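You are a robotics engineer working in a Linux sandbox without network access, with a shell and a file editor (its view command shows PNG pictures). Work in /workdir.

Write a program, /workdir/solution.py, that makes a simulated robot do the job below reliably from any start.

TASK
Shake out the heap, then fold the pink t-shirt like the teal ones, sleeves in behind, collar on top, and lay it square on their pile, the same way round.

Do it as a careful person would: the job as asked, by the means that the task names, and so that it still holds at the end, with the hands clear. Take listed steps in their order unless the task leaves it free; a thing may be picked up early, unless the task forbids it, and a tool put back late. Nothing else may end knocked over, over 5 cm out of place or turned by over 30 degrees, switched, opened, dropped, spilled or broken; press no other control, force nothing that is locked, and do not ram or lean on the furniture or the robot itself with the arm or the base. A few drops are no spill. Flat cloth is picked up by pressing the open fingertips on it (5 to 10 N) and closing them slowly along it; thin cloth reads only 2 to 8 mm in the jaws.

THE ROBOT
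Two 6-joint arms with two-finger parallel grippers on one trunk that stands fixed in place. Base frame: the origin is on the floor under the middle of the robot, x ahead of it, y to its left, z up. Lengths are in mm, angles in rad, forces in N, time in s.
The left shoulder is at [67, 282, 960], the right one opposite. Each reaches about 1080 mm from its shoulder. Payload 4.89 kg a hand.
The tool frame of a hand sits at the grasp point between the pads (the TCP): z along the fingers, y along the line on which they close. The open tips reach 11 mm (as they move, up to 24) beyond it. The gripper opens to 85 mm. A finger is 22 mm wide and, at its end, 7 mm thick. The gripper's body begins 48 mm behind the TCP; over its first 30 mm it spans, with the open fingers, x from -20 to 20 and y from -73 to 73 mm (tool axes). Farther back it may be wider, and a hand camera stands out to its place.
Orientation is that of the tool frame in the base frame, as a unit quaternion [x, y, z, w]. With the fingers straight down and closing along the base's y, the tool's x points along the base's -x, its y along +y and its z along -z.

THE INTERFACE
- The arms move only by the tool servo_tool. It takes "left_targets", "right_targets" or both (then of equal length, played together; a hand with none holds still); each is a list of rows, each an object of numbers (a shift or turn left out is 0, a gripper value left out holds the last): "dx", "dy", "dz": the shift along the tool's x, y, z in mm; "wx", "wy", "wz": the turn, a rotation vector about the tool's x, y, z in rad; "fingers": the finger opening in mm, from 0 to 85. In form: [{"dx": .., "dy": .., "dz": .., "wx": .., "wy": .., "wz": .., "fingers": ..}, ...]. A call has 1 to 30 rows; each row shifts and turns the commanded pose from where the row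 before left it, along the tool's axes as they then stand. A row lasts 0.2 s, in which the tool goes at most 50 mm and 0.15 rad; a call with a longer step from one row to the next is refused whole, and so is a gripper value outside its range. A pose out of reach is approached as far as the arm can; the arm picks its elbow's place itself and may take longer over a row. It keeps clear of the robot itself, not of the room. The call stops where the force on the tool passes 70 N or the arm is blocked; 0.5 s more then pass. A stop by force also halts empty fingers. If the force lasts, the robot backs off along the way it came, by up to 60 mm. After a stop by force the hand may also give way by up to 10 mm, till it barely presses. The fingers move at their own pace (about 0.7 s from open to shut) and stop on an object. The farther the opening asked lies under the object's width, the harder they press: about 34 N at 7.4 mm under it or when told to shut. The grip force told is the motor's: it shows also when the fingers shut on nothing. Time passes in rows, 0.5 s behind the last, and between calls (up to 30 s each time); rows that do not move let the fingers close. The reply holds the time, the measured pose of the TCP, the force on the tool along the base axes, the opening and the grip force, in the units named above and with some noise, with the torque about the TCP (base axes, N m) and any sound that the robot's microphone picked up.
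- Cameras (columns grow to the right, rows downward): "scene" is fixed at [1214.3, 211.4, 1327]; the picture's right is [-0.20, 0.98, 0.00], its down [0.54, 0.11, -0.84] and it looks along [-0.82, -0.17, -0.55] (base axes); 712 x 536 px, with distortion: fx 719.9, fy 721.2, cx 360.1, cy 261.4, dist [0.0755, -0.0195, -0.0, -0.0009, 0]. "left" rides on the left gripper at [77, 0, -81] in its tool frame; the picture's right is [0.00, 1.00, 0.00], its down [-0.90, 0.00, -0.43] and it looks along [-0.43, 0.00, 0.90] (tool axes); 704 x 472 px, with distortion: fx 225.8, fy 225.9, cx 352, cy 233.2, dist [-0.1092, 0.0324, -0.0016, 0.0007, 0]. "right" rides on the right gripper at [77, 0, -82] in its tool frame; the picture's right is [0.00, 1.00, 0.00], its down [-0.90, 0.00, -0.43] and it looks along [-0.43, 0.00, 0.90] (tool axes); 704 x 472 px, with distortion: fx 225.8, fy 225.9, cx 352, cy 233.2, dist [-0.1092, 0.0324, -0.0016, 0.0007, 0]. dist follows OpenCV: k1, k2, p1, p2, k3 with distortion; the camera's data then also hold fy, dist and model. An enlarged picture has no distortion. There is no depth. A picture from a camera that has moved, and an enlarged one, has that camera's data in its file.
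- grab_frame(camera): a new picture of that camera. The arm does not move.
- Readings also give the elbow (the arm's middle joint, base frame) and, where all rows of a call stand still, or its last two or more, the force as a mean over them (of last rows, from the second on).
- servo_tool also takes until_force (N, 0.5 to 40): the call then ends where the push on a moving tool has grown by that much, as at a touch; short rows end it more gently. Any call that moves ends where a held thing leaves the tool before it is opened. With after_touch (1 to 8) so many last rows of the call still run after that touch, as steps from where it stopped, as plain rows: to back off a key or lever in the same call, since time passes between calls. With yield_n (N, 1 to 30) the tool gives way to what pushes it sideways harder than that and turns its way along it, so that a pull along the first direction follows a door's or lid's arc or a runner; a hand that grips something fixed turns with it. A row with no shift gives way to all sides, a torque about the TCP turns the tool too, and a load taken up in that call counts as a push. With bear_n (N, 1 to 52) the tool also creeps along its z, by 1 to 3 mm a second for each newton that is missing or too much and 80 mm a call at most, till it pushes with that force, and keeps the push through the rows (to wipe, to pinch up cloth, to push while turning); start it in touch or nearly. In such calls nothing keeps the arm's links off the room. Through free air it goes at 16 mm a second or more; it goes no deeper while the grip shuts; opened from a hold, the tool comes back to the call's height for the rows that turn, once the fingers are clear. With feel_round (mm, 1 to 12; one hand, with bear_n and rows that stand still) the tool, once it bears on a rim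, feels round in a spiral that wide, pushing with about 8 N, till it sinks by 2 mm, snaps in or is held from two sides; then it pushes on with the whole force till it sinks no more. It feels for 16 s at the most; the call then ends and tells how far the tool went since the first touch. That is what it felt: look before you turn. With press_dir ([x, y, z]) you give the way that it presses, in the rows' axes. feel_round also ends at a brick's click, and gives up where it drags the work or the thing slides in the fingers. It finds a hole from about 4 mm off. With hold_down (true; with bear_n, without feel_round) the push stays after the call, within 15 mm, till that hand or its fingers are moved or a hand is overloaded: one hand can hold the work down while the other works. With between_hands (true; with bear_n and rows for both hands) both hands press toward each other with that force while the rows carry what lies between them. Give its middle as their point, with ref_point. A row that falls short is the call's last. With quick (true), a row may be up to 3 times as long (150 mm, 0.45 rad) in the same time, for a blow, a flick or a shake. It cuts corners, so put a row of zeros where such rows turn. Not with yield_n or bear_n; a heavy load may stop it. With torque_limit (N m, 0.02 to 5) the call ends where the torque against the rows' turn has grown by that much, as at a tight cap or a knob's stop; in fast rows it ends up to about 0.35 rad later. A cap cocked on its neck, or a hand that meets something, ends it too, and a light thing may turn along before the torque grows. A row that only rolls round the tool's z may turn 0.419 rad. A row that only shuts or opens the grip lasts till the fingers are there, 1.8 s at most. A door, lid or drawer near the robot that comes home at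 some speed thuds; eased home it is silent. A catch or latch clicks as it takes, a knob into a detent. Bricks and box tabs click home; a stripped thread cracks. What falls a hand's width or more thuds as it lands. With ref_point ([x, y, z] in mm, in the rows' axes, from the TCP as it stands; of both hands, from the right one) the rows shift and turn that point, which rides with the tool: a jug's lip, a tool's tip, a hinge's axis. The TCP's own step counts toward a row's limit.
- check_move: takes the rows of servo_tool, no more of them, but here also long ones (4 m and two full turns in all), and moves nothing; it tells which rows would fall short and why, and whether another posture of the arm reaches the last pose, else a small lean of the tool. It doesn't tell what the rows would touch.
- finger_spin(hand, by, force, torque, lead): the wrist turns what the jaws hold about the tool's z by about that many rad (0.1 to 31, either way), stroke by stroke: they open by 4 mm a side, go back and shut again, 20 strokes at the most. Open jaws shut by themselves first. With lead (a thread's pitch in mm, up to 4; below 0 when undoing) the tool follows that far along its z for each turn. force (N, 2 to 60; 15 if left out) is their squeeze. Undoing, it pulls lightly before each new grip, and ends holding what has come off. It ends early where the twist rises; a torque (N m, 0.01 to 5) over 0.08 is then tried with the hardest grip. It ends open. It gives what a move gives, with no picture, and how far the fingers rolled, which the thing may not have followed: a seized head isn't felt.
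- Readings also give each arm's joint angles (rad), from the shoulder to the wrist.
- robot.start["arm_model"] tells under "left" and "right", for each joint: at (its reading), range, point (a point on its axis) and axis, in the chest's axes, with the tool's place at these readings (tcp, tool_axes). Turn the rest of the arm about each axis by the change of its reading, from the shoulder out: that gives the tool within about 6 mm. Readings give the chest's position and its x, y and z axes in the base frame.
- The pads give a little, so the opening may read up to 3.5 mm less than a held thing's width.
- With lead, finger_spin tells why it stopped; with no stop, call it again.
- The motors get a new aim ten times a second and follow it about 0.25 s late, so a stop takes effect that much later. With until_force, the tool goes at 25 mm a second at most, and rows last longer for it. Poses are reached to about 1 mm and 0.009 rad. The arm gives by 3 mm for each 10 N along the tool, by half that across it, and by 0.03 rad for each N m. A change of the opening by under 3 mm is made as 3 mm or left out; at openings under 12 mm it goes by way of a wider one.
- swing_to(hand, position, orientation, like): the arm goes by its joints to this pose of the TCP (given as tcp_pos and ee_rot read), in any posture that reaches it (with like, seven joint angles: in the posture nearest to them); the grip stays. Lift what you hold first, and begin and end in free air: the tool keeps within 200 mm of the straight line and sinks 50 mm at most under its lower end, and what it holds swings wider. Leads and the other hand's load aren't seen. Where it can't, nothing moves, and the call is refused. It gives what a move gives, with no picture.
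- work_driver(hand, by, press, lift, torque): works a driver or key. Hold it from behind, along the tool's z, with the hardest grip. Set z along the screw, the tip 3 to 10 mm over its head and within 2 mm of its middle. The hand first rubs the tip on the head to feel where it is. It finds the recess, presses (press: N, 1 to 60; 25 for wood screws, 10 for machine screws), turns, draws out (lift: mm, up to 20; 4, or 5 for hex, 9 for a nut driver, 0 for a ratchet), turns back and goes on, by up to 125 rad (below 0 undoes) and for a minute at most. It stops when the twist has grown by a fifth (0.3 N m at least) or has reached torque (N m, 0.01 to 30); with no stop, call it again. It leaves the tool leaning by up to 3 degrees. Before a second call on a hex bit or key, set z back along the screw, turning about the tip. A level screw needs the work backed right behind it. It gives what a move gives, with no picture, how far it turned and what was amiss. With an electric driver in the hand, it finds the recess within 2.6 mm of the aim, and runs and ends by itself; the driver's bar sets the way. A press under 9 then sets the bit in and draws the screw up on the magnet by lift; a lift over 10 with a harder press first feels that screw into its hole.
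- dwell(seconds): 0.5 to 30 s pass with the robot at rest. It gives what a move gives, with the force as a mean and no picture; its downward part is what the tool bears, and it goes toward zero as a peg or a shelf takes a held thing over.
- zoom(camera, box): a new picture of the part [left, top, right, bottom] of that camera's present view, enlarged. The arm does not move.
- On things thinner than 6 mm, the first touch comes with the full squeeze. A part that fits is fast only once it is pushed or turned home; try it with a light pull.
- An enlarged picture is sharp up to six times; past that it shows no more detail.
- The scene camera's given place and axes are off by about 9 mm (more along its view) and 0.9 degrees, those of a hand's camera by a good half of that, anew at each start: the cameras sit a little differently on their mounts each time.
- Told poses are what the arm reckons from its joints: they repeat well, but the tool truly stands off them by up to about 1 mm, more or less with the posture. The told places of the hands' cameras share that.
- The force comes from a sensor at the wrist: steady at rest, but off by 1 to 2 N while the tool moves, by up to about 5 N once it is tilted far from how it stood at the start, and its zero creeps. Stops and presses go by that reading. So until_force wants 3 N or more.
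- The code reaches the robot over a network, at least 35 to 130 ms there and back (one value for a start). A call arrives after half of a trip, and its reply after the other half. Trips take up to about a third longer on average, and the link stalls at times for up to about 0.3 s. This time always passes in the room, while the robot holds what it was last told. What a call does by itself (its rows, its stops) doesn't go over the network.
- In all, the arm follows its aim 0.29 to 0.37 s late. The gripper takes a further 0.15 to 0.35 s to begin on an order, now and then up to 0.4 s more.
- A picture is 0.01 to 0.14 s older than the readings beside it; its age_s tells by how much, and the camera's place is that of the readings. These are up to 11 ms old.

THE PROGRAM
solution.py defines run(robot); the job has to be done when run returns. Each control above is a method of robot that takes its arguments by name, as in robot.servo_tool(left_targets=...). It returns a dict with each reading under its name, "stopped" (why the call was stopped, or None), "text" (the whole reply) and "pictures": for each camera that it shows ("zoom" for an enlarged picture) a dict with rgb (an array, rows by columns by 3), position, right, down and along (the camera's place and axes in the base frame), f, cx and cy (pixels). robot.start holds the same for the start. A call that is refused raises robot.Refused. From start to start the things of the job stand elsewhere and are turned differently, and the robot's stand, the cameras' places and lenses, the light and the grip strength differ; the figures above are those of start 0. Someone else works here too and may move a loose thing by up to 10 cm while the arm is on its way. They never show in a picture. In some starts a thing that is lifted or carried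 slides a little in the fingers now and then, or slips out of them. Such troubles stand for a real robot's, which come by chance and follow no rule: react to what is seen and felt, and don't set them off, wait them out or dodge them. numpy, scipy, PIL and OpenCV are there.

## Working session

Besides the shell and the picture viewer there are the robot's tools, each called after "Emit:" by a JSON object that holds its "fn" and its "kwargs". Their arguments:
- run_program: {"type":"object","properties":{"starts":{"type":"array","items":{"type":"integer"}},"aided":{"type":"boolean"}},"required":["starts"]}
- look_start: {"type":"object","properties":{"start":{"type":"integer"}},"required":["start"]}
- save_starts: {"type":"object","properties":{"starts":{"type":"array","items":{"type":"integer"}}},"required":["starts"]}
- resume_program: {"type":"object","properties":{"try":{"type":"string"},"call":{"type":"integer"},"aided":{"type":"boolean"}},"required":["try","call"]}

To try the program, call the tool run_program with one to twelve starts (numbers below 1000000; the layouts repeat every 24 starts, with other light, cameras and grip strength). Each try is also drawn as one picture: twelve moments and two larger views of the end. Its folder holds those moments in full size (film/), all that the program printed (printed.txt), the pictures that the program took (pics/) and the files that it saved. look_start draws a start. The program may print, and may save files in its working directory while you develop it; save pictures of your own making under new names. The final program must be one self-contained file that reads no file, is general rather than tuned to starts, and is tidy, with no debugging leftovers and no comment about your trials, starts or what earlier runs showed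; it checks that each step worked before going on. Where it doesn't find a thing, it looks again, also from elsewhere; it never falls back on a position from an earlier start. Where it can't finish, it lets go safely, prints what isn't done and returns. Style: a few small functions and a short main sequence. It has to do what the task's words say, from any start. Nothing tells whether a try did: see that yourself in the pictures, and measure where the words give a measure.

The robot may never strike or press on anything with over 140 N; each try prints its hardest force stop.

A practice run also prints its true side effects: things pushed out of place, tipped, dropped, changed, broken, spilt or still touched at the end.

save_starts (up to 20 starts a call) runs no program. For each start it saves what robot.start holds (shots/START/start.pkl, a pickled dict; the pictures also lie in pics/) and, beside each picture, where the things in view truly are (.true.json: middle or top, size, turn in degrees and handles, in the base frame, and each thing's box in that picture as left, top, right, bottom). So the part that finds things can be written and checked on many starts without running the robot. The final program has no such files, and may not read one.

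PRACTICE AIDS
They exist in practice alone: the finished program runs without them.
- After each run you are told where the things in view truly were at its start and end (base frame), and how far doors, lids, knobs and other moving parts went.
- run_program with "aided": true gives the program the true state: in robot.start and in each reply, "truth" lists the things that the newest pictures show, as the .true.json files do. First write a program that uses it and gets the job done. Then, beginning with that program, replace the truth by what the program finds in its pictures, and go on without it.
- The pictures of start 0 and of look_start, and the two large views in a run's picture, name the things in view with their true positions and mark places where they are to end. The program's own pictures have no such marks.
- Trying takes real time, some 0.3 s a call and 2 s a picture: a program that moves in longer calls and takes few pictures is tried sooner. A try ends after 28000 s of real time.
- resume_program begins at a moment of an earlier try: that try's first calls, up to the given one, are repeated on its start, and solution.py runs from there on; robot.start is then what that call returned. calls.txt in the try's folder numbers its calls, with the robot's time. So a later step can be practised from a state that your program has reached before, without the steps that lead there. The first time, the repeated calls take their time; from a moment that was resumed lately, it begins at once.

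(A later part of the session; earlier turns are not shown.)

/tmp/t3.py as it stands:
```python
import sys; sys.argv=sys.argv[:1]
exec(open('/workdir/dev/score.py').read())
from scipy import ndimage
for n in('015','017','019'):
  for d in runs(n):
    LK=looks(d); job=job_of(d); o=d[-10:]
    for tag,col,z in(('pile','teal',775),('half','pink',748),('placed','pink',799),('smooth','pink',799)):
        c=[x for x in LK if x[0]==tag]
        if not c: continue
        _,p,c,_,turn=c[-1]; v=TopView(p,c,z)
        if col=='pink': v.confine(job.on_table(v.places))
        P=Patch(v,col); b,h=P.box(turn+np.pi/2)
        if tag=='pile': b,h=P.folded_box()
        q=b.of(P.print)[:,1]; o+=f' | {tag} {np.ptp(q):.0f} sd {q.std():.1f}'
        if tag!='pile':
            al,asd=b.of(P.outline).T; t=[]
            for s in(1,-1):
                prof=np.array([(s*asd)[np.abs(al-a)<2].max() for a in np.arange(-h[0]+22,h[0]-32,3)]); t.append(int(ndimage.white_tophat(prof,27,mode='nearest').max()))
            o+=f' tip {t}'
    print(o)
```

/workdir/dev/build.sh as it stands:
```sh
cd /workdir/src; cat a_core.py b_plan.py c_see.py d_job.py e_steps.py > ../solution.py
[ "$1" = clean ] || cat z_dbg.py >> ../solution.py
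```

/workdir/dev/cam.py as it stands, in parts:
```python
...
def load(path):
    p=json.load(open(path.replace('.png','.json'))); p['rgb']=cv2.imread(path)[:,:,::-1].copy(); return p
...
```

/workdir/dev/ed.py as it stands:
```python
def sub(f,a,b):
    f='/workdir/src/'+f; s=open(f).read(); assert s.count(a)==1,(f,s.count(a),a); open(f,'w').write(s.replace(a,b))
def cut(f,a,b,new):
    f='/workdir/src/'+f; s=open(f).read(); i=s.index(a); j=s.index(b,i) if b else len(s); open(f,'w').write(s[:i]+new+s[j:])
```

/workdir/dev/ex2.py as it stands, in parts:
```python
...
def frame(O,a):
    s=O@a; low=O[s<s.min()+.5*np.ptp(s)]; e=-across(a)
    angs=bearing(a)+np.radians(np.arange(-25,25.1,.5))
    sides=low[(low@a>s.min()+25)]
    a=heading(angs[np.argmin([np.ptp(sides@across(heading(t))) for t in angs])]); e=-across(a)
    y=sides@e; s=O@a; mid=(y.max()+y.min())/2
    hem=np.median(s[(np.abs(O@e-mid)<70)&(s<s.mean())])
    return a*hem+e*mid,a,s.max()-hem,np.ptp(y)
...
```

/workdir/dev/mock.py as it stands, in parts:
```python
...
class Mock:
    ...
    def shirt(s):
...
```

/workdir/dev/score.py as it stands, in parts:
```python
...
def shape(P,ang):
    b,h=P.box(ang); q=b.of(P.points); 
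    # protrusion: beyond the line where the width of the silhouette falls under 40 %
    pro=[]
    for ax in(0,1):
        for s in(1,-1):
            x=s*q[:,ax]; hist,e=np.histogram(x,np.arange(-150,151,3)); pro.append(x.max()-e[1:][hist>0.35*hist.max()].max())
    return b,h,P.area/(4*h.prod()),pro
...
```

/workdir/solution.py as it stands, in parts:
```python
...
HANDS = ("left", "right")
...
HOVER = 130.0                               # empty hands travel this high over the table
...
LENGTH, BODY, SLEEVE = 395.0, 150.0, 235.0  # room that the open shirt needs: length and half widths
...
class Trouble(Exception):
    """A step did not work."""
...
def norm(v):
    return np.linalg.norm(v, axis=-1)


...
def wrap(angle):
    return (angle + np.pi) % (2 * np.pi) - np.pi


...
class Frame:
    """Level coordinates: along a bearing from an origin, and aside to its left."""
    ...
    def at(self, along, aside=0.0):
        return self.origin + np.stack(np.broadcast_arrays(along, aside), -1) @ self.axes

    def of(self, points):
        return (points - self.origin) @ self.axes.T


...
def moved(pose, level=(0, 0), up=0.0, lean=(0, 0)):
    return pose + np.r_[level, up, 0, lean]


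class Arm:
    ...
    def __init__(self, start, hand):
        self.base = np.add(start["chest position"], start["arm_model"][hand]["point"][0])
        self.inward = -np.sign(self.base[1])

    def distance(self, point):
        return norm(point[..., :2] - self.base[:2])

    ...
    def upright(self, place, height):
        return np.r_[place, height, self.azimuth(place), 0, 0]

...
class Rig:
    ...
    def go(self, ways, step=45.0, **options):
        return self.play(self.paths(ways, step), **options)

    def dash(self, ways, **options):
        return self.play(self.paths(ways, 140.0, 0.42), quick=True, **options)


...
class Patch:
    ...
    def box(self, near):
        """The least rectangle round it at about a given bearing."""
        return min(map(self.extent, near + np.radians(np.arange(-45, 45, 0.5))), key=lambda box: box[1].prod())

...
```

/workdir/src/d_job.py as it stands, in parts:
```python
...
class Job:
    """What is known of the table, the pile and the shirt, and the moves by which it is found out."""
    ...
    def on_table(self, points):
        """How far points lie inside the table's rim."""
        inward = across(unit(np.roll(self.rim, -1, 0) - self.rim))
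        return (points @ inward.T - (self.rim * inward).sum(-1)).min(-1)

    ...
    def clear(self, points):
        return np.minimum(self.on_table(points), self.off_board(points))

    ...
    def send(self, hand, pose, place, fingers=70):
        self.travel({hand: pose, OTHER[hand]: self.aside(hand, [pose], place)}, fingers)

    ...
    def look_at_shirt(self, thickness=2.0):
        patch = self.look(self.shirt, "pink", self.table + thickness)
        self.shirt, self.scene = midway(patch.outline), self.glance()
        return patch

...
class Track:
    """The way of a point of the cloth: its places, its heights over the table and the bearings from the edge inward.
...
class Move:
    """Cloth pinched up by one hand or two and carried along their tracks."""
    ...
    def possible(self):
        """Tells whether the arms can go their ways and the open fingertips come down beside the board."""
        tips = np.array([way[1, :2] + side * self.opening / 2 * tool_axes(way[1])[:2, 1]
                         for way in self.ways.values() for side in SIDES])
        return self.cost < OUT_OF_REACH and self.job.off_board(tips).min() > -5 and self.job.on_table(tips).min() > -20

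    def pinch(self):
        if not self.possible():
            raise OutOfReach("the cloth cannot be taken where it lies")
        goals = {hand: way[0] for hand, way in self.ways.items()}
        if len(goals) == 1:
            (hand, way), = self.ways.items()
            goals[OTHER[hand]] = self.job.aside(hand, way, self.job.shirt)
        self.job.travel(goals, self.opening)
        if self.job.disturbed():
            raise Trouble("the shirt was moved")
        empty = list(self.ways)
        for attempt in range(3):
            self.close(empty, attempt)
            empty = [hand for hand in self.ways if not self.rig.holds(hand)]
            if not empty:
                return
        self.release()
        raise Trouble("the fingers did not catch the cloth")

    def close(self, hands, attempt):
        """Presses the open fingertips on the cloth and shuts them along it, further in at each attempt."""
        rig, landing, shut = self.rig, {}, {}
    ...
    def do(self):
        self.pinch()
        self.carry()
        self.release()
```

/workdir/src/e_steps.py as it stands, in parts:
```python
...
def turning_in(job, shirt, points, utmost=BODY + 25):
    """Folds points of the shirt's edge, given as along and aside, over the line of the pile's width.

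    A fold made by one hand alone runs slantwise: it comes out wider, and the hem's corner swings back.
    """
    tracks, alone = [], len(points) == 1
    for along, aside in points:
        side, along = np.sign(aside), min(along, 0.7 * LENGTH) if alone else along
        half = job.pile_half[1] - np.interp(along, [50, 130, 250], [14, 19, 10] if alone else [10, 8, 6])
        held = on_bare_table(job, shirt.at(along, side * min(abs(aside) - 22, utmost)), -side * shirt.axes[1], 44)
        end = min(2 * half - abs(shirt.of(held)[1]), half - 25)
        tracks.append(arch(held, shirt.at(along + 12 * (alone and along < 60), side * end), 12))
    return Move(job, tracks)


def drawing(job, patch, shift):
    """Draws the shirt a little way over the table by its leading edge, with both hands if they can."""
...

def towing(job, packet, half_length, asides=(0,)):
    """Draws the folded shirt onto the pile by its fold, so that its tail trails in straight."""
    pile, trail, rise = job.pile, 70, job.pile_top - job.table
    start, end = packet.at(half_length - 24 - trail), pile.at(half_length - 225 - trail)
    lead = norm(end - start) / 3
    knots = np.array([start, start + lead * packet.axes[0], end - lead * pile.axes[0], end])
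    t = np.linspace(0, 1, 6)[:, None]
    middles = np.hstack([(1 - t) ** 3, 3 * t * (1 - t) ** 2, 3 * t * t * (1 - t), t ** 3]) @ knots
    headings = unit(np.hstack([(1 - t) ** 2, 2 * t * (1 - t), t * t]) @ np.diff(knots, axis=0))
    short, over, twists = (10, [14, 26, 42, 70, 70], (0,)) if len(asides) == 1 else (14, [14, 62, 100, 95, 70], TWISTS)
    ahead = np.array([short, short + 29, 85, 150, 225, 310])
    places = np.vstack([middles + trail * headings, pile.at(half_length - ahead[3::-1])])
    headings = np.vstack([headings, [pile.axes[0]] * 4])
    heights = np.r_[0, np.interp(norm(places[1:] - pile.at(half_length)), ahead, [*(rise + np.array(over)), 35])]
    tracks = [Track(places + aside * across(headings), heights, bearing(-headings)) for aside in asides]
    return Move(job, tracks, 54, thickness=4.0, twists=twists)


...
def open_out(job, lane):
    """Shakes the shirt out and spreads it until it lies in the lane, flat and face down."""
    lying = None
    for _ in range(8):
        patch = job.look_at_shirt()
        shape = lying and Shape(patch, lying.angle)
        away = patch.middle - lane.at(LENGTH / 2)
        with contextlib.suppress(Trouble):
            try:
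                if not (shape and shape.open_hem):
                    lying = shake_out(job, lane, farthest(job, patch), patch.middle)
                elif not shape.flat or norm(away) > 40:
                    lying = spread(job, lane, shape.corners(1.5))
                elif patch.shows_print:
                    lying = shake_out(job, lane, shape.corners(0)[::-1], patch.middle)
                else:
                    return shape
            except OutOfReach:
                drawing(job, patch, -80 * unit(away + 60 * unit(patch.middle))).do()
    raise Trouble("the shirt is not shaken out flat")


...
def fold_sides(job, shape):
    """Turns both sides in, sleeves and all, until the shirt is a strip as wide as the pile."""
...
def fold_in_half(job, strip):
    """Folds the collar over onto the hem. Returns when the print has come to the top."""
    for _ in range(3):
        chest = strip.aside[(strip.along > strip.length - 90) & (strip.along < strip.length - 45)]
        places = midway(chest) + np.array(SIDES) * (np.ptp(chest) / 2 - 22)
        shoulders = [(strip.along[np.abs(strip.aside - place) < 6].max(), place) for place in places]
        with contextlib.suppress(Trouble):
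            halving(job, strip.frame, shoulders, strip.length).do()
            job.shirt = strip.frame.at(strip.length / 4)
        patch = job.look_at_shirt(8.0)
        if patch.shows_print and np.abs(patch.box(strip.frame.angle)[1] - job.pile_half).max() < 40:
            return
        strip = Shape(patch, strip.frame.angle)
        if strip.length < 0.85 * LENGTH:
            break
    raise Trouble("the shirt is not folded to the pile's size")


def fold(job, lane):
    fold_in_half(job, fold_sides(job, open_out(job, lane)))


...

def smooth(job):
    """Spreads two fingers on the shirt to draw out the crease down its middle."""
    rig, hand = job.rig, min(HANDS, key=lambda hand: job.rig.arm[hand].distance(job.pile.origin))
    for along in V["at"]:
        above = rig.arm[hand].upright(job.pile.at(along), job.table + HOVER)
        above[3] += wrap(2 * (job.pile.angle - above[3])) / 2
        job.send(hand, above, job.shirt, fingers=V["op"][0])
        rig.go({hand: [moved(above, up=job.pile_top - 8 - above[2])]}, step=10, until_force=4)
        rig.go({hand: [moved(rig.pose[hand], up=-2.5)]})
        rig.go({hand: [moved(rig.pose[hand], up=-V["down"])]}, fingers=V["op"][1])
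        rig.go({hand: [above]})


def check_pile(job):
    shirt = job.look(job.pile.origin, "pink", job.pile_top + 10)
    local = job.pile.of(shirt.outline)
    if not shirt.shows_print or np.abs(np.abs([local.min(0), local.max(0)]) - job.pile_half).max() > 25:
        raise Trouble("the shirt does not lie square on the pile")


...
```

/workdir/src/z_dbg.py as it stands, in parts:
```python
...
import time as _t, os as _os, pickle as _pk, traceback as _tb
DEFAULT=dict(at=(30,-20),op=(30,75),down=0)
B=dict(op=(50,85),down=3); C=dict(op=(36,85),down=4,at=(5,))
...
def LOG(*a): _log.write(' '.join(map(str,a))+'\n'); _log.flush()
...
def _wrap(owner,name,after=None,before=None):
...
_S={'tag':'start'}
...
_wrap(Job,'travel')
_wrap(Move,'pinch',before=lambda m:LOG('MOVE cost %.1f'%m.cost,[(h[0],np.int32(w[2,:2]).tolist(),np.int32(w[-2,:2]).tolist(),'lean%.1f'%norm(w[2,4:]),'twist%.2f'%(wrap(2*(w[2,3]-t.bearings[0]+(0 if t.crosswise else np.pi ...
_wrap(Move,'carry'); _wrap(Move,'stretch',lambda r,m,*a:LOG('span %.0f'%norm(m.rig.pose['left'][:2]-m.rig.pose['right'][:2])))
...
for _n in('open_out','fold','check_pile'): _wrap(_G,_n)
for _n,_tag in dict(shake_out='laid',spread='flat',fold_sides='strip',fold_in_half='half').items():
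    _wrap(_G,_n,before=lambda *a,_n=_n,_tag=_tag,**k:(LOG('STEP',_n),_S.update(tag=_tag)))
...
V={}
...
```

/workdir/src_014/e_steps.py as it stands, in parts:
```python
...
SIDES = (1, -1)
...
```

```bash
cd /workdir; ls runs/018_start1040; sed -n '/debugging wrapper/,$p' runs/018_start1040/solution.py 2>/dev/null | tail -30; cat runs/018_start1040/printed.txt | head -30; grep -n "^5[4-9] \|^6[01] " runs/019_start1123/log.txt | cut -c1-200; grep -n "^9[2-7] " runs/019_start1111/log.txt | cut -c1-200;  grep "LOOK half" runs/019_start1118/log.txt; cat dev/mock.py dev/fake.py
```

```text
calls.txt
film
film.png
printed.txt
solution.py
start [ 471.7   725.15 1153.2     0.98    0.01    0.  ] [ 340.22  471.74 1165.08    0.98    0.04    0.62] room 201.09566090565977 23.553363874184356 gap (np.int64(2), np.int64(18)) 41.09810593753164 [1.047, 0.798, 0.0, 0.592, 1.957, 1.306, 0.145] [206.0, -152.9, 1256.9] [67.1, 418.1, 1385.1]
clock: 75.5
left_tcp_pos: [471.5, 725.1, 1177.7]
left_ee_rot: [-0.472, 0.882, -0.001, 0.004]
left_ft_force: [-1.7, -3.1, -0.7]
left_wrist_torque: [0.05, -0.03, -0.04]
left_gripper_width: 2.9
left_finger_force: 32.7
left_joint angles: [-0.904, 0.007, 0.0, 1.477, 1.489, 1.567, 0.079]
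left_elbow: [67.1, 418.1, 1385.1]
right_tcp_pos: [339.4, 457.5, 1185.0]
right_ee_rot: [-0.448, 0.84, 0.261, 0.159]
right_ft_force: [-0.2, 2.0, 1.4]
right_wrist_torque: [-0.09, -0.14, -0.19]
right_gripper_width: 1.6
right_finger_force: 32.6
right_joint angles: [1.047, 0.798, 0.0, 0.592, 1.957, 1.306, 0.145]
right_elbow: [206.0, -152.9, 1256.9]
right hand out of reach, approached as far as the arm can: row 2 (row 2: the arm would meet the other arm; short by 33.0 mm and 0.035 rad)
left joints allow a turn about the tool's z of: [3.142, -2.967]
right joints allow a turn about the tool's z of: [2.793, -3.142]
chest position: [-0.0, -0.0, 960.1]
chest axes: [[1.0, 0.0001, 0.0], [-0.0001, 1.0, 0.0], [0.0, 0.0, 1.0]]
right (-30, 0, 0) right hand would fall short: row 1, 2, 3, 4 (row 1: the arm would meet the other arm; short by 7.0 mm and 0.0 rad; no clear posture reaches the last pose from here; it does with the tool turned by [0.14, 0.175, 0.122] rad about the base axes)
right (0, 30, 0) right hand would fall short: row 1, 2, 3, 4 (row 1: the arm would meet the other arm; short by 6.0 mm and 0.0 rad; no clear posture reaches the last pose from here; it does with the tool turned by [0.262, 0.035, 0.035] rad about the base axes)
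right (0, 0, -40) every row is in reach
right (0, 0, 30) every row is in reach
right (30, 0, 0) every row is in reach
True
clock: 77.0
81:54 t 90.2 dt13 rows 2 l:[817.7, -62.4, 893.1] F[1.2, 0.6, 0.4] w25.8 g0.1 r:[547.7, -83.5, 892.8] F[-0.1, 0.5, 0.3] w25.5 g0.1 
82:55 t 92.6 dt7 rows 4 l:[681.4, 100.4, 1178.9] F[0.3, 0.2, -0.1] w70.0 g0.1 r:[469.9, -292.7, 1081.1] F[0.1, 0.1, 0.7] w70.0 g0.1 
83:56 zoom {'camera': 'left', 'box': [150, 0, 550, 290]}
85:57 grab_frame {'camera': 'scene'}
90:58 t 96.3 dt3 rows 3 l:[769.8, -65.5, 894.3] F[0.3, 0.5, -0.3] w43.9 g0.0 r:[524.1, -64.7, 893.6] F[0.7, 0.9, 0.2] w43.9 g0.1 
91:59 grab_frame {'camera': 'scene'}
94:60 t 99.0 dt3 rows 4 l:[769.0, -65.2, 781.7] F[0.6, 0.0, -0.3] w43.9 g0.1 r:[524.4, -63.8, 780.1] F[0.4, -0.1, 0.4] w43.9 g0.1 
95:61 t 100.2 dt5 rows 2 l:[770.9, -65.2, 764.4] F[-1.0, 0.0, 4.8] w43.9 g0.9 r:[526.2, -65.1, 763.6] F[-0.7, -0.4, 7.5] w44.5 g1.2 
140:92 t 156.2 dt13 rows 2 l:[531.6, 153.7, 893.1] F[0.0, 0.0, -0.6] w26.4 g0.0 r:[401.1, 149.9, 888.3] F[-1.8, -0.3, 1.7] w25.6 g0.0 
141:93 t 158.9 dt10 rows 5 l:[475.1, 208.2, 1177.8] F[-0.1, -0.1, -0.2] w70.8 g0.2 r:[473.9, -294.2, 1080.1] F[-0.2, 0.5, 0.5] w70.0 g0.1 
142:94 zoom {'camera': 'left', 'box': [150, 0, 550, 290]}
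144:95 grab_frame {'camera': 'scene'}
147:96 t 162.3 dt3 rows 4 l:[388.6, 659.3, 1178.9] F[0.4, -0.3, 0.1] w70.8 g0.1 r:[472.4, -295.3, 1079.9] F[0.2, -0.4, -0.2] w70.4 g0.1 
148:97 zoom {'camera': 'left', 'box': [150, 0, 550, 290]}
LOOK half 92 at 770 -18 745 0.014 area 27814 print 452 right
"""Kinematic dry run with drawn pictures."""
import sys,pickle,os,numpy as np,time,cv2,re
from scipy.spatial.transform import Rotation
L=pickle.load(open('/workdir/dev/layouts.pkl','rb'))
sym=lambda P:np.array(P+[(s,-y) for s,y in P[::-1]],float)
class Mock:
    class Refused(Exception): pass
    def __init__(s,k,G):
        s.G=G; s.v=L[k%24]; s.start=pickle.load(open(f'/workdir/shots/{k%24}/start.pkl','rb')); s.r={a:b for a,b in s.start.items() if a!='pictures'}; s.t=0; s.rng=np.random.default_rng(k)
        t=s.v['table']; F=G['Frame']; s.T=F(t[:2],t[2]); p=s.v['things']['folded teal t-shirt']; s.P=F(p['centre'][:2],np.radians(p['yaw']-90)); s.sides=set(); s.first=1; s.mingap=99; s.minroom=99
        s.j=s.rng.normal(0,1,3)*[6,6,.025]*(k>=24)
    def reply(s,**k): return dict(s.r,clock=round(s.t,1),stopped=None,text='',pictures={})|k
    def floor(s,p): return 790 if (np.abs(s.P.of(p[:2]))<95).all() else 740
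    def servo_tool(s,quick=False,until_force=None,**kw):
        stop=None; n=max(map(len,kw.values())); assert 0<n<=30 and len({len(v) for v in kw.values()})==1
        rig=s.G['Rig'](s); 
        for i in range(n):
            for h in('left','right'):
                if h+'_targets' not in kw: continue
                row=kw[h+'_targets'][i]; p=np.array(s.r[h+'_tcp_pos']); R=Rotation.from_quat(s.r[h+'_ee_rot'])
                d=np.array([row.get(k,0) for k in('dx','dy','dz')]); w=np.array([row.get(k,0) for k in('wx','wy','wz')])
                assert np.linalg.norm(d)<=50*(1+2*quick)+1e-6 and np.linalg.norm(w)<=.15*(1+2*quick)+1e-6,(d,w,quick)
                p=p+R.apply(d); R=R*Rotation.from_rotvec(w)
                if until_force and p[2]-24.5<s.floor(p): p[2]=s.floor(p)+24.5; stop='force'
                if until_force and len(kw)==2 and i==1: stop='force'
                if 'fingers' in row: s.r[h+'_gripper_width']=max(row['fingers'],3 if p[2]<775 else 0)
                s.r[h+'_tcp_pos']=np.round(p,2).tolist(); s.r[h+'_ee_rot']=R.as_quat().tolist(); s.r[h+'_ft_force']=[0,0,7.*(p[2]+R.apply([0,0,24.5])[2]<745)]
            rig.reading=s.r; (r1,a),(r2,b)=(rig.arm[h].links(rig.measured(h)) for h in('left','right')); g=s.G['gap'](a,b)
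            s.mingap=min(s.mingap,g); s.minroom=min(s.minroom,r1,r2)
            if g<-5 or min(r1,r2)<-8: s.G['LOG']('VIOLATION gap %.0f room %.0f %.0f'%(g,r1,r2))
            s.t+=.4 if until_force else .2
            if stop: break
        s.t+=.7; return s.reply(stopped=stop)
    def shirt(s):
        S=s.G['_S']; tag=S['tag']
        if tag=='start':
            t=s.v['things']['pink t-shirt']; C=np.array(t['own_corners'])[:,:2]; c=np.array(t['centre'][:2]); e=s.G['across'](s.G['unit'](C[3]-C[2]))
            return np.array([C[2],c+e*85,C[3],c-e*85]),742
        lane=S['first' if tag=='laid' else 'lane']; f=s.G['Frame'](lane.at(*s.j[:2]),lane.angle+s.j[2])
        if tag in('placed','smooth'): return s.P.at(*sym([(-95,88),(95,88)]).T),798
        P={'laid':[(75,140),(250,148),(265,225),(300,225)],'flat':[(0,148),(230,150),(240,190),(300,225),(355,140),(395,45)],'strip':[(0,88),(368,88),(395,45)],'half':[(-5,88),(187,88)]}[{'again':'half'}.get(tag,tag)]
        if tag=='strip':
            s.sides.add(s.t)
            if len(s.sides)<2: return f.at(*np.array(P+[(a,-b) for a,b in [(0,148),(230,150),(240,190),(300,225),(355,140),(395,45)][::-1]],float).T*[[1],[s.first]]),742
        return f.at(*sym(P).T),742
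    def render(s,h,box):
        R=Rotation.from_quat(s.r[h+'_ee_rot']).as_matrix(); k=1.76 if box else 1
        p=dict(position=np.array(s.r[h+'_tcp_pos'])+R@[77,0,-81],right=R@[0,1,0],down=R@[-.903,0,-.43],along=R@[-.43,0,.903],f=226*k,cx=(352-150*bool(box))*k,cy=233*k)
        H,W=(510,704) if box else (472,704); v,u=np.mgrid[:H,:W]; D=((u-p['cx'])/p['f'])[...,None]*p['right']+((v-p['cy'])/p['f'])[...,None]*p['down']+p['along']
        hit=lambda z:p['position'][:2]+D[...,:2]*((z-p['position'][2])/np.minimum(D[...,2:],-1e-3))
        im=np.zeros((H,W,3),'u1')+np.uint8([120,50,60]); t=s.T.of(hit(740)); im[(t>0).all(-1)&(t<(1000,800)).all(-1)]=(180,142,114)
        def paint(P,z,col):
            o=P.min(0)-2; m=cv2.fillPoly(np.zeros((700,700),'u1'),[np.int32(P-o)],1); q=np.float32(hit(z)-o); im[cv2.remap(m,q[...,0],q[...,1],cv2.INTER_NEAREST)>0]=col
        P,z=s.shirt(); paint(s.P.at(*sym([(-97,45),(-75,88),(97,88)]).T),776,(50,130,160)); paint(s.P.at(*np.array([(-18,-65),(-18,65),(-2,65),(-2,-65)]).T),776,(240,240,240)); paint(P,z,(210,80,150))
        if s.G['_S']['tag'] in('half','placed','again','smooth'): paint(s.G['Frame'](P.mean(0),s.G['bearing'](P[1]-P[0])).at(*np.array([(-18,-60),(-18,60),(-2,60),(-2,-60)]).T),z,(240,240,240))
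        return dict(p,rgb=im)
    def grab_frame(s,camera): return s.reply(pictures={camera:s.start['pictures']['scene'] if camera=='scene' else s.render(camera,None)})
    def zoom(s,camera,box): return s.reply(pictures={'zoom':s.render(camera,box)})
def one(k):
    os.makedirs(f'/tmp/mock/0_start{k}',exist_ok=True); os.chdir(f'/tmp/mock/0_start{k}')
    G={}; exec(compile(open('/workdir/solution.py').read(),'solution.py','exec'),G)
    m=Mock(k,G); t0=time.time(); G['print']=lambda *a:G['LOG']('PRINT',*a)
    try: G['run'](m)
    except Exception as e: G['LOG']('PRINT exception',repr(e))
    log=open('log.txt').read().split('\n'); lane=G['_S'].get('lane')
    return f"{k} {k%24} sim {m.t:.0f} cpu {time.time()-t0:.0f} gap {m.mingap:.0f} room {m.minroom:.0f} lane vu{lane and np.int32(m.T.of(lane.origin))} {lane and np.degrees(lane.angle-m.T.angle)-90:.0f} first {np.int32(m.T.of(G['_S']['first'].origin))} {np.degrees(G['_S']['first'].angle-m.T.angle)-90:.0f} "+' '.join(l.split()[2]+''.join(re.findall(r"\('(.)'",l)) for l in log if l.startswith('MOVE'))+' '+' '.join(l for l in log if l.startswith(('TROUBLE','PRINT','two-hand'))) if lane else f'{k} '+' '.join(log[-2:])
if __name__=='__main__':
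    from multiprocessing import Pool
    with Pool(2) as P:
        for r in P.imap(one,[int(a) for a in sys.argv[1:]]): print(r,flush=True)
"""a Job from the true layout, for planning tests"""
import sys,os,pickle,numpy as np
sys.path.insert(0,'/workdir/dev'); os.makedirs('/tmp/fake',exist_ok=True); os.chdir('/tmp/fake')
exec(compile(open('/workdir/solution.py').read(),'solution.py','exec'),globals())
V.update(DEFAULT)
LAY=pickle.load(open('/workdir/dev/layouts.pkl','rb'))
class R: pass
def fake(k):
    r=R(); r.start=pickle.load(open(f'/workdir/shots/{k}/start.pkl','rb')); job=Job(r); v=LAY[k]; T=Frame(v['table'][:2],v['table'][2]); p=v['things']['folded teal t-shirt']
    job.table,job.pile_top=739.3,788.7; job.pile=Frame(p['centre'][:2],np.radians(p['yaw']-90)); job.pile_half=np.array([97,89.]); job.rim=T.at(*np.array([(0,0),(1000,0),(1000,800),(0,800)]).T); job.shirt=np.array(v['things']['pink t-shirt']['centre'][:2])
    return job,T
```

```bash
cd /workdir; cp -r src src_019; python - <<'E'
import pickle
s=pickle.load(open('/workdir/shots/3/start.pkl','rb')); print(s['arm_model']['left']['point'][0],s['arm_model']['right']['point'][0],s['chest position'])
exec(open('dev/ed.py').read())
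sub('d_job.py','''    def pinch(self):
        if not self.possible():''','''    def approach(self):
        if not self.possible():''')
sub('d_job.py','''            raise Trouble("the shirt was moved")
        empty = list(self.ways)''','''            raise Trouble("the shirt was moved")

    def slide(self):
        """Follows the tracks without taking hold."""
        self.approach()
        self.rig.go({hand: [moved(way[1], up=25)] for hand, way in self.ways.items()})
        self.rig.go({hand: way[2:-1] for hand, way in self.ways.items()}, step=10)
        self.rig.dash({hand: way[-1:] for hand, way in self.ways.items()})

    def pinch(self):
        self.approach()
        empty = list(self.ways)''')
sub('e_steps.py','''        side, along = np.sign(aside), min(along, 0.7 * LENGTH) if alone else along
''','''        side, along = np.sign(aside), min(along, 0.7 * LENGTH) if alone else along
        if along < 60:
            along = max(along + np.arange(0, 50, 15), key=lambda at: min(job.clear(shirt.at(at, aside + 22 * side)), 5))
''')
sub('e_steps.py','''def towing(job,''','''def tucking(job, patch, angle):
    """Pushes back a cuff that peeps out at a side of the folded shirt, if there is one."""
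    packet, half = patch.box(angle)
    along, aside = packet.of(patch.outline).T
    places = np.arange(22 - half[0], half[0] - 15, 3)
    for side in SIDES:
        edge = np.array([(side * aside)[np.abs(along - place) < 2].max() for place in places])
        bumps = ndimage.white_tophat(edge, 27, mode="nearest")
        if bumps.max() > 7.5:
            tip = bumps.argmax()
            way = packet.at(places[tip], side * (edge[tip] - bumps[tip] + np.array([bumps[tip] + 22, V["deep"], 12])))
            return Move(job, [Track(way, np.array([0, 0, 3]), packet.angle - side * np.pi / 2)], 0, twists=(0,))


def towing(job,''')
sub('e_steps.py','''        away = patch.middle - lane.at(LENGTH / 2)
''','''        away = patch.middle - lane.at(LENGTH / 2)
''')
sub('e_steps.py','''                elif not shape.flat or norm(away) > 40:
''','''                elif norm(away) > 40 and job.on_table(shape.frame.origin) < 10:
                    drawing(job, patch, -away).do()
                elif norm(away) > 40 or not shape.flat:
''')
sub('e_steps.py','''    """Folds the collar over onto the hem. Returns when the print has come to the top."""''','''    """Folds the collar over onto the hem. Returns the folded shirt when the print has come to the top."""''')
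sub('e_steps.py','''- job.pile_half).max() < 40:
            return
''','''- job.pile_half).max() < 40:
            return patch
''')
sub('e_steps.py','''def fold(job, lane):
    fold_in_half(job, fold_sides(job, open_out(job, lane)))
''','''def tuck_in(job, patch, angle):
    for _ in range(3):
        move = tucking(job, patch, angle)
        if not (move and move.possible()):
            return
        with contextlib.suppress(Trouble):
            move.slide()
        patch = job.look_at_shirt(8.0)


def fold(job, lane):
    strip = fold_sides(job, open_out(job, lane))
    tuck_in(job, fold_in_half(job, strip), lane.angle)
''')
cut('e_steps.py','def smooth(job)','def check_pile','''def smooth(job):
    """Spreads two fingers on the shirt to draw out the crease down its middle."""
    rig, hand = job.rig, min(HANDS, key=lambda hand: job.rig.arm[hand].distance(job.pile.origin))
    for along in (30, -20):
        above = rig.arm[hand].upright(job.pile.at(along), job.table + HOVER)
        above[3] += wrap(2 * (job.pile.angle - above[3])) / 2
        job.send(hand, above, job.shirt, fingers=30)
        rig.go({hand: [moved(above, up=job.pile_top - 8 - above[2])]}, step=10, until_force=4)
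        rig.go({hand: [moved(rig.pose[hand], up=-2.5)]})
        rig.go({hand: [rig.pose[hand]]}, fingers=75)
        rig.go({hand: [above]})


''')
cut('z_dbg.py','DEFAULT=','_log=','''DEFAULT=dict(deep=3)
VARIANTS={k:dict(DEFAULT,**v) for k,v in {}.items()}
''')
sub('z_dbg.py',"fold_in_half='half')","fold_in_half='half',tuck_in='tuck')")
sub('z_dbg.py',"_wrap(Move,'pinch',before=","_wrap(Move,'pinch'); _wrap(Move,'approach',before=")
E
cat > dev/resume.py <<'E'
"""resume.py RUN_startK 'code' ... : builds solution.py that rebuilds the job from a log and runs code"""
import sys,re,os,numpy as np
os.system('sh /workdir/dev/build.sh'); out='\nRES={}\n'
for name,code in zip(sys.argv[1::2],sys.argv[2::2]):
    t=open(f'/workdir/runs/{name}/log.txt').read(); num=lambda s:[float(x) for x in re.findall(r'-?\d+\.?\d*',s)]
    line=lambda k:[l[len(k):] for l in t.split('\n') if l.startswith(k)]
    st=dict(felt=[num(l)[0] for l in line('felt')],pile=num(line('PILE')[0]),rim=eval(line('RIM')[0]),lane=num(line('LANE')[0])[:3],shift={l.split()[0]:num(l) for l in line('shift')},code=code)
    out+=f'RES[{name.split("start")[1]}]={st!r}\n'
out+='''
def _run(robot):
    st=RES[int(_os.getcwd().split('start')[-1].split('_')[0])]
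    robot.start=dict(robot.start,arm_model={'left':{'point':[[60,420,0]]},'right':{'point':[[60,-420,0]]}})
    job=Job(robot); job.pile_top,job.table=st['felt']; p=st['pile']; job.pile=Frame(p[:2],np.radians(p[2])); job.pile_half=np.array(p[3:5])/2; job.rim=np.array(st['rim'],float)
    job.camera_shift={h:np.array(v) for h,v in st['shift'].items()}; lane=_S['lane']=Frame(st['lane'][:2],np.radians(st['lane'][2])); job.shirt=lane.at(100)
    LOG('RIM',st['rim']); LOG('PILE',np.round(job.pile.origin,1),'%.1f'%np.degrees(job.pile.angle))
    exec(st['code'],globals(),locals())
'''
open('/workdir/solution.py','a').write(out)
E
python dev/resume.py 019_start1111 "tuck_in(job,job.look_at_shirt(8.0),lane.angle); lay_on_pile(job,lane); smooth(job); check_pile(job)" 019_start1118 "tuck_in(job,job.look_at_shirt(8.0),lane.angle); lay_on_pile(job,lane); smooth(job); check_pile(job)" 019_start1123 "job.shirt=lane.at(200); p=job.look_at_shirt(); s=Shape(p,lane.angle); LOG('hem',job.on_table(s.frame.origin)); drawing(job,p,lane.at(LENGTH/2)-p.middle).do(); Shape(job.look_at_shirt(),lane.angle)"; tail -12 solution.py | cut -c1-250
```

```text
[60.0, 420.0, 0.0] [60.0, -420.0, 0.0] [0.2, 0.0, 960.2]
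RES={}
RES[1111]={'felt': [786.7, 740.1], 'pile': [385.3, 657.9, 85.3, 196.0, 179.0], 'rim': [[929, 301], [915, 647], [885, 803], [876, 830], [867, 851], [852, 881], [843, 890], [834, 893], [822, 896], [342, 896], [321, 893], [303, 887], [288, 881], [279, 8
RES[1118]={'felt': [787.8, 739.3], 'pile': [679.4, 435.7, 90.8, 191.0, 176.0], 'rim': [[1199, 484], [1196, 511], [1193, 532], [1187, 562], [1178, 598], [1160, 652], [1154, 664], [1148, 670], [1139, 673], [941, 694], [632, 694], [614, 691], [605, 688]
RES[1123]={'felt': [788.7, 739.7], 'pile': [603.8, 458.9, 83.1, 193.0, 178.0], 'rim': [[1127, 68], [1124, 501], [1121, 528], [1118, 549], [1112, 579], [1103, 615], [1085, 669], [1076, 687], [1070, 693], [1061, 696], [1010, 699], [1007, 699], [533, 69

def _run(robot):
    st=RES[int(_os.getcwd().split('start')[-1].split('_')[0])]
    robot.start=dict(robot.start,arm_model={'left':{'point':[[60,420,0]]},'right':{'point':[[60,-420,0]]}})
    job=Job(robot); job.pile_top,job.table=st['felt']; p=st['pile']; job.pile=Frame(p[:2],np.radians(p[2])); job.pile_half=np.array(p[3:5])/2; job.rim=np.array(st['rim'],float)
    job.camera_shift={h:np.array(v) for h,v in st['shift'].items()}; lane=_S['lane']=Frame(st['lane'][:2],np.radians(st['lane'][2])); job.shirt=lane.at(100)
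    LOG('RIM',st['rim']); LOG('PILE',np.round(job.pile.origin,1),'%.1f'%np.degrees(job.pile.angle))
    exec(st['code'],globals(),locals())
```

```bash
cd /workdir; export OMP_NUM_THREADS=1; sed -i 's/np.arange(-h\[0\]+22,h\[0\]-32,3)/np.arange(-h[0]+22,h[0]-15,3)/' /tmp/t3.py; sed -i "s/for n in('015','017','019')/for n in('015','016','017','019')/" /tmp/t3.py; python /tmp/t3.py 2>&1 | cut -c1-170
```

```text
5_start960 | pile 132 sd 44.7 | half 127 sd 31.2 tip [1, 3] | placed 108 sd 33.0 tip [0, 3]
5_start961 | pile 131 sd 44.5
5_start962 | pile 135 sd 45.8 | half 123 sd 38.5 tip [1, 14] | placed 129 sd 41.3 tip [1, 16]
5_start963 | pile 132 sd 44.6 | half 120 sd 38.7 tip [9, 1] | placed 115 sd 36.2 tip [11, 3]
5_start964 | pile 134 sd 45.4 | half 117 sd 37.8 tip [1, 6] | placed 109 sd 35.6 tip [2, 2]
5_start965 | pile 131 sd 44.8 | half 123 sd 39.1 tip [1, 3] | placed 116 sd 36.8 tip [1, 2]
5_start968 | pile 135 sd 45.7 | half 124 sd 39.5 tip [1, 6] | placed 121 sd 40.3 tip [2, 6]
5_start971 | pile 132 sd 44.8 | half 112 sd 34.4 tip [2, 4] | placed 105 sd 33.4 tip [1, 1]
5_start974 | pile 135 sd 46.0 | half 124 sd 39.2 tip [2, 1] | placed 122 sd 38.9 tip [0, 8]
5_start978 | pile 134 sd 45.0 | half 123 sd 38.4 tip [1, 2] | placed 115 sd 37.6 tip [5, 1]
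5_start982 | pile 131 sd 44.8 | half 121 sd 38.2 tip [2, 7] | placed 118 sd 37.7 tip [9, 2]
5_start983 | pile 131 sd 44.7 | half 114 sd 33.2 tip [2, 2] | placed 124 sd 39.7 tip [1, 2]
6_start984 | pile 133 sd 45.0 | half 115 sd 36.4 tip [1, 8] | placed 119 sd 40.0 tip [1, 4]
6_start985 | pile 132 sd 45.1 | half 123 sd 37.4 tip [1, 1] | placed 104 sd 33.2 tip [1, 6]
6_start986 | pile 133 sd 45.1 | half 116 sd 33.9 tip [1, 5] | placed 124 sd 39.4 tip [1, 4]
6_start987 | pile 135 sd 45.3 | half 122 sd 39.7 tip [3, 3] | placed 105 sd 34.8 tip [2, 4]
6_start992 | pile 136 sd 45.8 | half 111 sd 34.3 tip [28, 10] | placed 107 sd 34.4 tip [1, 11]
6_start995 | pile 132 sd 45.1 | half 111 sd 36.2 tip [2, 7] | placed 99 sd 33.7 tip [3, 4]
_start1002 | pile 131 sd 44.6 | half 114 sd 30.8 tip [2, 11] | placed 95 sd 30.5 tip [1, 5]
_start1006 | pile 134 sd 45.1 | half 118 sd 36.2 tip [4, 3] | placed 105 sd 36.1 tip [3, 7]
_start1011 | pile 134 sd 45.5 | half 119 sd 38.0 tip [2, 3] | placed 112 sd 37.4 tip [3, 1]
_start1019 | pile 135 sd 45.6 | half 124 sd 40.3 tip [1, 3] | placed 110 sd 36.4 tip [2, 5]
_start1026 | pile 132 sd 45.2 | half 77 sd 25.5 tip [3, 23] | placed 82 sd 26.2 tip [8, 11]
_start1030 | pile 132 sd 44.6 | half 114 sd 36.4 tip [1, 6] | placed 108 sd 35.7 tip [1, 9]
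_start1032 | pile 133 sd 44.8 | half 121 sd 30.6 tip [1, 4] | placed 127 sd 39.2 tip [1, 6]
_start1035 | pile 135 sd 45.2 | half 123 sd 38.9 tip [3, 11] | placed 112 sd 37.1 tip [1, 13]
_start1040 | pile 134 sd 45.0
_start1043 | pile 132 sd 45.5 | half 121 sd 37.7 tip [2, 8] | placed 113 sd 35.7 tip [2, 8]
_start1050 | pile 134 sd 45.6 | half 106 sd 34.8 tip [5, 4] | placed 109 sd 36.0 tip [1, 3]
_start1054 | pile 132 sd 44.6 | half 123 sd 40.1 tip [2, 10] | placed 105 sd 35.0 tip [1, 2]
_start1059 | pile 135 sd 45.7 | half 121 sd 38.4 tip [1, 2] | placed 103 sd 32.6 tip [1, 4]
_start1064 | pile 135 sd 45.0 | half 109 sd 34.2 tip [1, 5] | placed 98 sd 32.5 tip [1, 4]
_start1067 | pile 138 sd 46.5 | half 122 sd 39.7 tip [4, 15] | placed 113 sd 35.9 tip [1, 9]
_start1074 | pile 128 sd 43.8 | half 117 sd 37.4 tip [5, 6] | placed 115 sd 36.7 tip [4, 8]
_start1078 | pile 133 sd 45.4 | half 123 sd 39.1 tip [2, 1] | placed 118 sd 38.5 tip [2, 3]
_start1083 | pile 133 sd 45.0 | half 123 sd 39.6 tip [12, 5] | placed 108 sd 34.8 tip [7, 2]
_start1105 | pile 132 sd 45.1 | half 102 sd 20.0 tip [1, 6] | placed 105 sd 33.5 tip [1, 1] | smooth 122 sd 38.9 tip [2, 1]
_start1107 | pile 134 sd 45.2 | half 127 sd 40.0 tip [7, 3] | placed 114 sd 37.8 tip [4, 4] | smooth 128 sd 41.3 tip [4, 4]
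_start1108 | pile 133 sd 45.0 | half 126 sd 41.3 tip [2, 0] | placed 99 sd 35.6 tip [2, 2] | smooth 119 sd 39.4 tip [4, 4]
_start1109 | pile 134 sd 45.2 | half 126 sd 40.3 tip [6, 6] | placed 120 sd 39.1 tip [5, 2] | smooth 129 sd 43.5 tip [3, 2]
_start1111 | pile 131 sd 44.7 | half 119 sd 39.5 tip [1, 11] | placed 112 sd 36.1 tip [1, 19] | smooth 120 sd 37.4 tip [1, 21]
_start1112 | pile 135 sd 45.3 | half 128 sd 41.2 tip [1, 4] | placed 114 sd 38.2 tip [1, 5] | smooth 127 sd 41.9 tip [0, 4]
_start1115 | pile 131 sd 44.8 | half 119 sd 38.2 tip [1, 3] | placed 106 sd 35.5 tip [1, 4] | smooth 119 sd 38.4 tip [2, 4]
_start1117 | pile 132 sd 44.8 | half 124 sd 39.2 tip [1, 4] | placed 115 sd 38.3 tip [1, 2] | smooth 125 sd 41.6 tip [1, 3]
_start1118 | pile 129 sd 44.3 | half 116 sd 36.0 tip [0, 10] | placed 115 sd 36.6 tip [2, 14] | smooth 121 sd 39.1 tip [1, 12]
_start1122 | pile 134 sd 45.6 | half 119 sd 37.0 tip [2, 2] | placed 114 sd 36.9 tip [11, 3] | smooth 124 sd 40.2 tip [11, 4]
_start1123 | pile 131 sd 44.3
_start1126 | pile 129 sd 43.7 | half 123 sd 36.3 tip [1, 3] | placed 121 sd 38.7 tip [0, 4] | smooth 68 sd 21.0 tip [10, 8]
```

Emit:
{"fn": "resume_program", "kwargs": {"try": "019_start1111", "call": 95}}

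```text
start 1111: the program ran to its end; ended at 218 s after 39 calls; force stops 0; side effects: none; picture: runs/020_start1111/film.png
truly, at the start (base frame, mm): pink t-shirt middle [410.0, 272.0, 773.0], its own corners (two of the hem, then the upper outer ends) [[400.0, 367.0, 746.0], [369.0, 284.0, 742.0], [328.0, 203.0, 742.0], [508.0, 297.0, 741.0]], the middle of its top edge [432.0, 178.0, 755.0], 23% lying open; folded teal t-shirt middle [388.0, 658.0, 779.0], turned 176.0 degrees; folded teal t-shirt middle [382.0, 653.0, 759.0], turned 173.0 degrees; laundry board middle [383.0, 652.0, 744.0], turned 175.0 degrees
truly, at the end (base frame, mm): pink t-shirt middle [391.0, 671.0, 802.0], its own corners (two of the hem, then the upper outer ends) [[403.0, 574.0, 798.0], [353.0, 573.0, 802.0], [412.0, 677.0, 799.0], [465.0, 680.0, 804.0]], the middle of its top edge [375.0, 587.0, 796.0], 26% lying open; folded teal t-shirt middle [391.0, 678.0, 779.0], turned 176.0 degrees; folded teal t-shirt middle [383.0, 653.0, 759.0], turned 173.0 degrees; laundry board middle [383.0, 652.0, 744.0], turned 175.0 degrees
```

```bash
cd /workdir; export OMP_NUM_THREADS=1; cut -c1-200 runs/020_start1111/log.txt | grep -v RIM | head -40; python dev/looks.py 20 -t start,tuck,again,placed,smooth -r 0.8 -H 140 -c 5
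```

```text
variant
PILE [385.3 657.9] 85.3
1 t 160.6 dt1 rows 1 l:[485.3, 204.4, 1179.3] F[-0.5, -0.2, -0.2] w70.8 g0.1 r:[474.1, -294.2, 1079.8] F[-0.2, 0.3, 0.2] w70.0 g0.1 
2 zoom {'camera': 'left', 'box': [150, 0, 550, 290]}
LOOK start 2 at 478 205 746 0.087 area 31054 print 421 left
3 grab_frame {'camera': 'scene'}
glance pink 30213 changed 0
STEP tuck_in
MOVE cost 0.0 [('l', [590, 234], [568, 234], 'lean0.0', 'twist0.00')]
4 t 163.6 dt2 rows 3 l:[590.7, 234.5, 895.1] F[-0.5, -0.3, -0.1] w0.0 g24.0 r:[473.6, -294.2, 1080.0] F[0.3, -0.3, -0.2] w0.0 g24.5 
5 grab_frame {'camera': 'scene'}
glance pink 19782 changed 0
undisturbed
6 t 165.3 dt2 rows 3 l:[591.1, 234.7, 789.9] F[0.3, -0.1, 0.2] w0.0 g24.4 
7 t 167.6 dt7 rows 8 l:[568.9, 235.0, 768.0] F[-0.3, -0.4, -0.4] w0.0 g23.2 
8 t 168.6 dt4 rows 1 l:[569.0, 234.4, 894.6] F[0.2, -0.2, 0.0] w0.0 g23.6 
9 t 170.2 dt2 rows 3 l:[481.4, 203.6, 1179.3] F[-0.4, 0.1, 0.2] w70.8 g0.1 r:[473.3, -294.5, 1080.0] F[-0.1, -0.5, -0.8] w70.8 g0.1 
10 zoom {'camera': 'left', 'box': [150, 0, 550, 290]}
LOOK tuck 10 at 475 205 746 0.087 area 31036 print 423 left
11 grab_frame {'camera': 'scene'}
glance pink 30231 changed 0
STEP lay_on_pile
12 t 173.8 dt2 rows 5 l:[388.8, 660.9, 1179.5] F[0.0, -0.1, 0.6] w70.8 g0.0 r:[473.3, -295.6, 1079.8] F[0.7, -0.1, 0.1] w70.8 g0.1 
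13 zoom {'camera': 'left', 'box': [150, 0, 550, 290]}
LOOK pile 13 at 385 657 770 -0.082 area 30881 print 548 left
PILE [385.6 658. ] 85.3 [197. 178.]
14 t 176.9 dt3 rows 5 l:[479.1, 205.0, 1179.0] F[-0.3, 0.0, 0.2] w70.8 g0.1 r:[473.3, -294.6, 1080.1] F[0.0, 0.1, -0.6] w70.8 g0.1 
15 zoom {'camera': 'left', 'box': [150, 0, 550, 290]}
LOOK again 15 at 475 205 746 0.087 area 30969 print 431 left
16 grab_frame {'camera': 'scene'}
glance pink 30006 changed 0
MOVE cost 0.2 [('l', [475, 276], [392, 742], 'lean0.0', 'twist0.00')]
17 t 180.0 dt2 rows 3 l:[476.0, 304.1, 896.3] F[0.5, -0.3, 0.5] w53.6 g0.0 r:[472.9, -294.1, 1080.3] F[0.3, 0.2, -0.1] w54.8 g0.2 
18 grab_frame {'camera': 'scene'}
glance pink 30105 changed 0
undisturbed
19 t 181.9 dt6 rows 4 l:[475.5, 306.3, 780.8] F[0.2, -0.3, 0.4] w53.6 g0.1 
20 t 183.0 dt10 rows 2 l:[476.3, 304.3, 763.5] F[-1.4, -1.0, 10.7] w54.8 g3.0 
21 t 185.0 dt24 rows 3 l:[476.5, 276.7, 769.2] F[-2.0, -3.0, 14.7] w4.0 g32.3 
22 t 185.9 dt11 rows 1 l:[476.5, 276.7, 769.2] F[-1.7, -2.9, 15.0] w4.0 g33.1 
```

View /tmp/m.png

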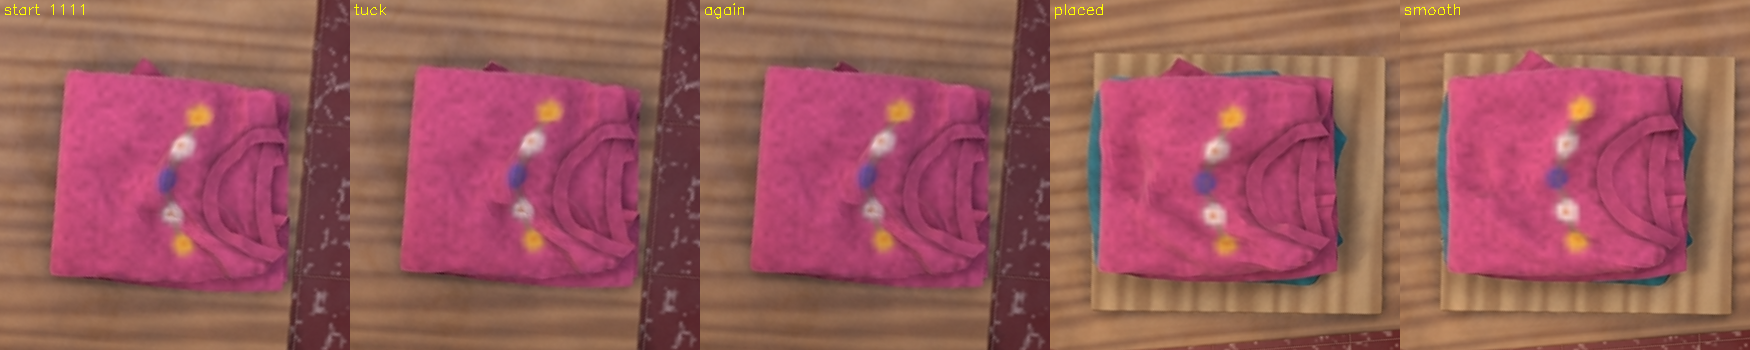

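```bash
cd /workdir; python dev/resume.py 019_start1111 "V['deep']=-8; tuck_in(job,job.look_at_shirt(8.0),lane.angle); lay_on_pile(job,lane); smooth(job); check_pile(job)"
```

```text
(no output)
```

Emit:
{"fn": "resume_program", "kwargs": {"try": "019_start1111", "call": 95}}

```text
start 1111: the program ran to its end; ended at 216 s after 39 calls; force stops 0; side effects: none; picture: runs/021_start1111/film.png
truly, at the start (base frame, mm): pink t-shirt middle [410.0, 272.0, 773.0], its own corners (two of the hem, then the upper outer ends) [[400.0, 367.0, 746.0], [369.0, 284.0, 742.0], [328.0, 203.0, 742.0], [508.0, 297.0, 741.0]], the middle of its top edge [432.0, 178.0, 755.0], 23% lying open; folded teal t-shirt middle [388.0, 658.0, 779.0], turned 176.0 degrees; folded teal t-shirt middle [382.0, 653.0, 759.0], turned 173.0 degrees; laundry board middle [383.0, 652.0, 744.0], turned 175.0 degrees
truly, at the end (base frame, mm): pink t-shirt middle [384.0, 669.0, 802.0], its own corners (two of the hem, then the upper outer ends) [[383.0, 570.0, 800.0], [333.0, 575.0, 804.0], [401.0, 672.0, 799.0], [453.0, 671.0, 805.0]], the middle of its top edge [367.0, 587.0, 796.0], 28% lying open; folded teal t-shirt middle [389.0, 660.0, 779.0], turned 176.0 degrees; folded teal t-shirt middle [383.0, 653.0, 759.0], turned 173.0 degrees; laundry board middle [383.0, 652.0, 744.0], turned 175.0 degrees
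```

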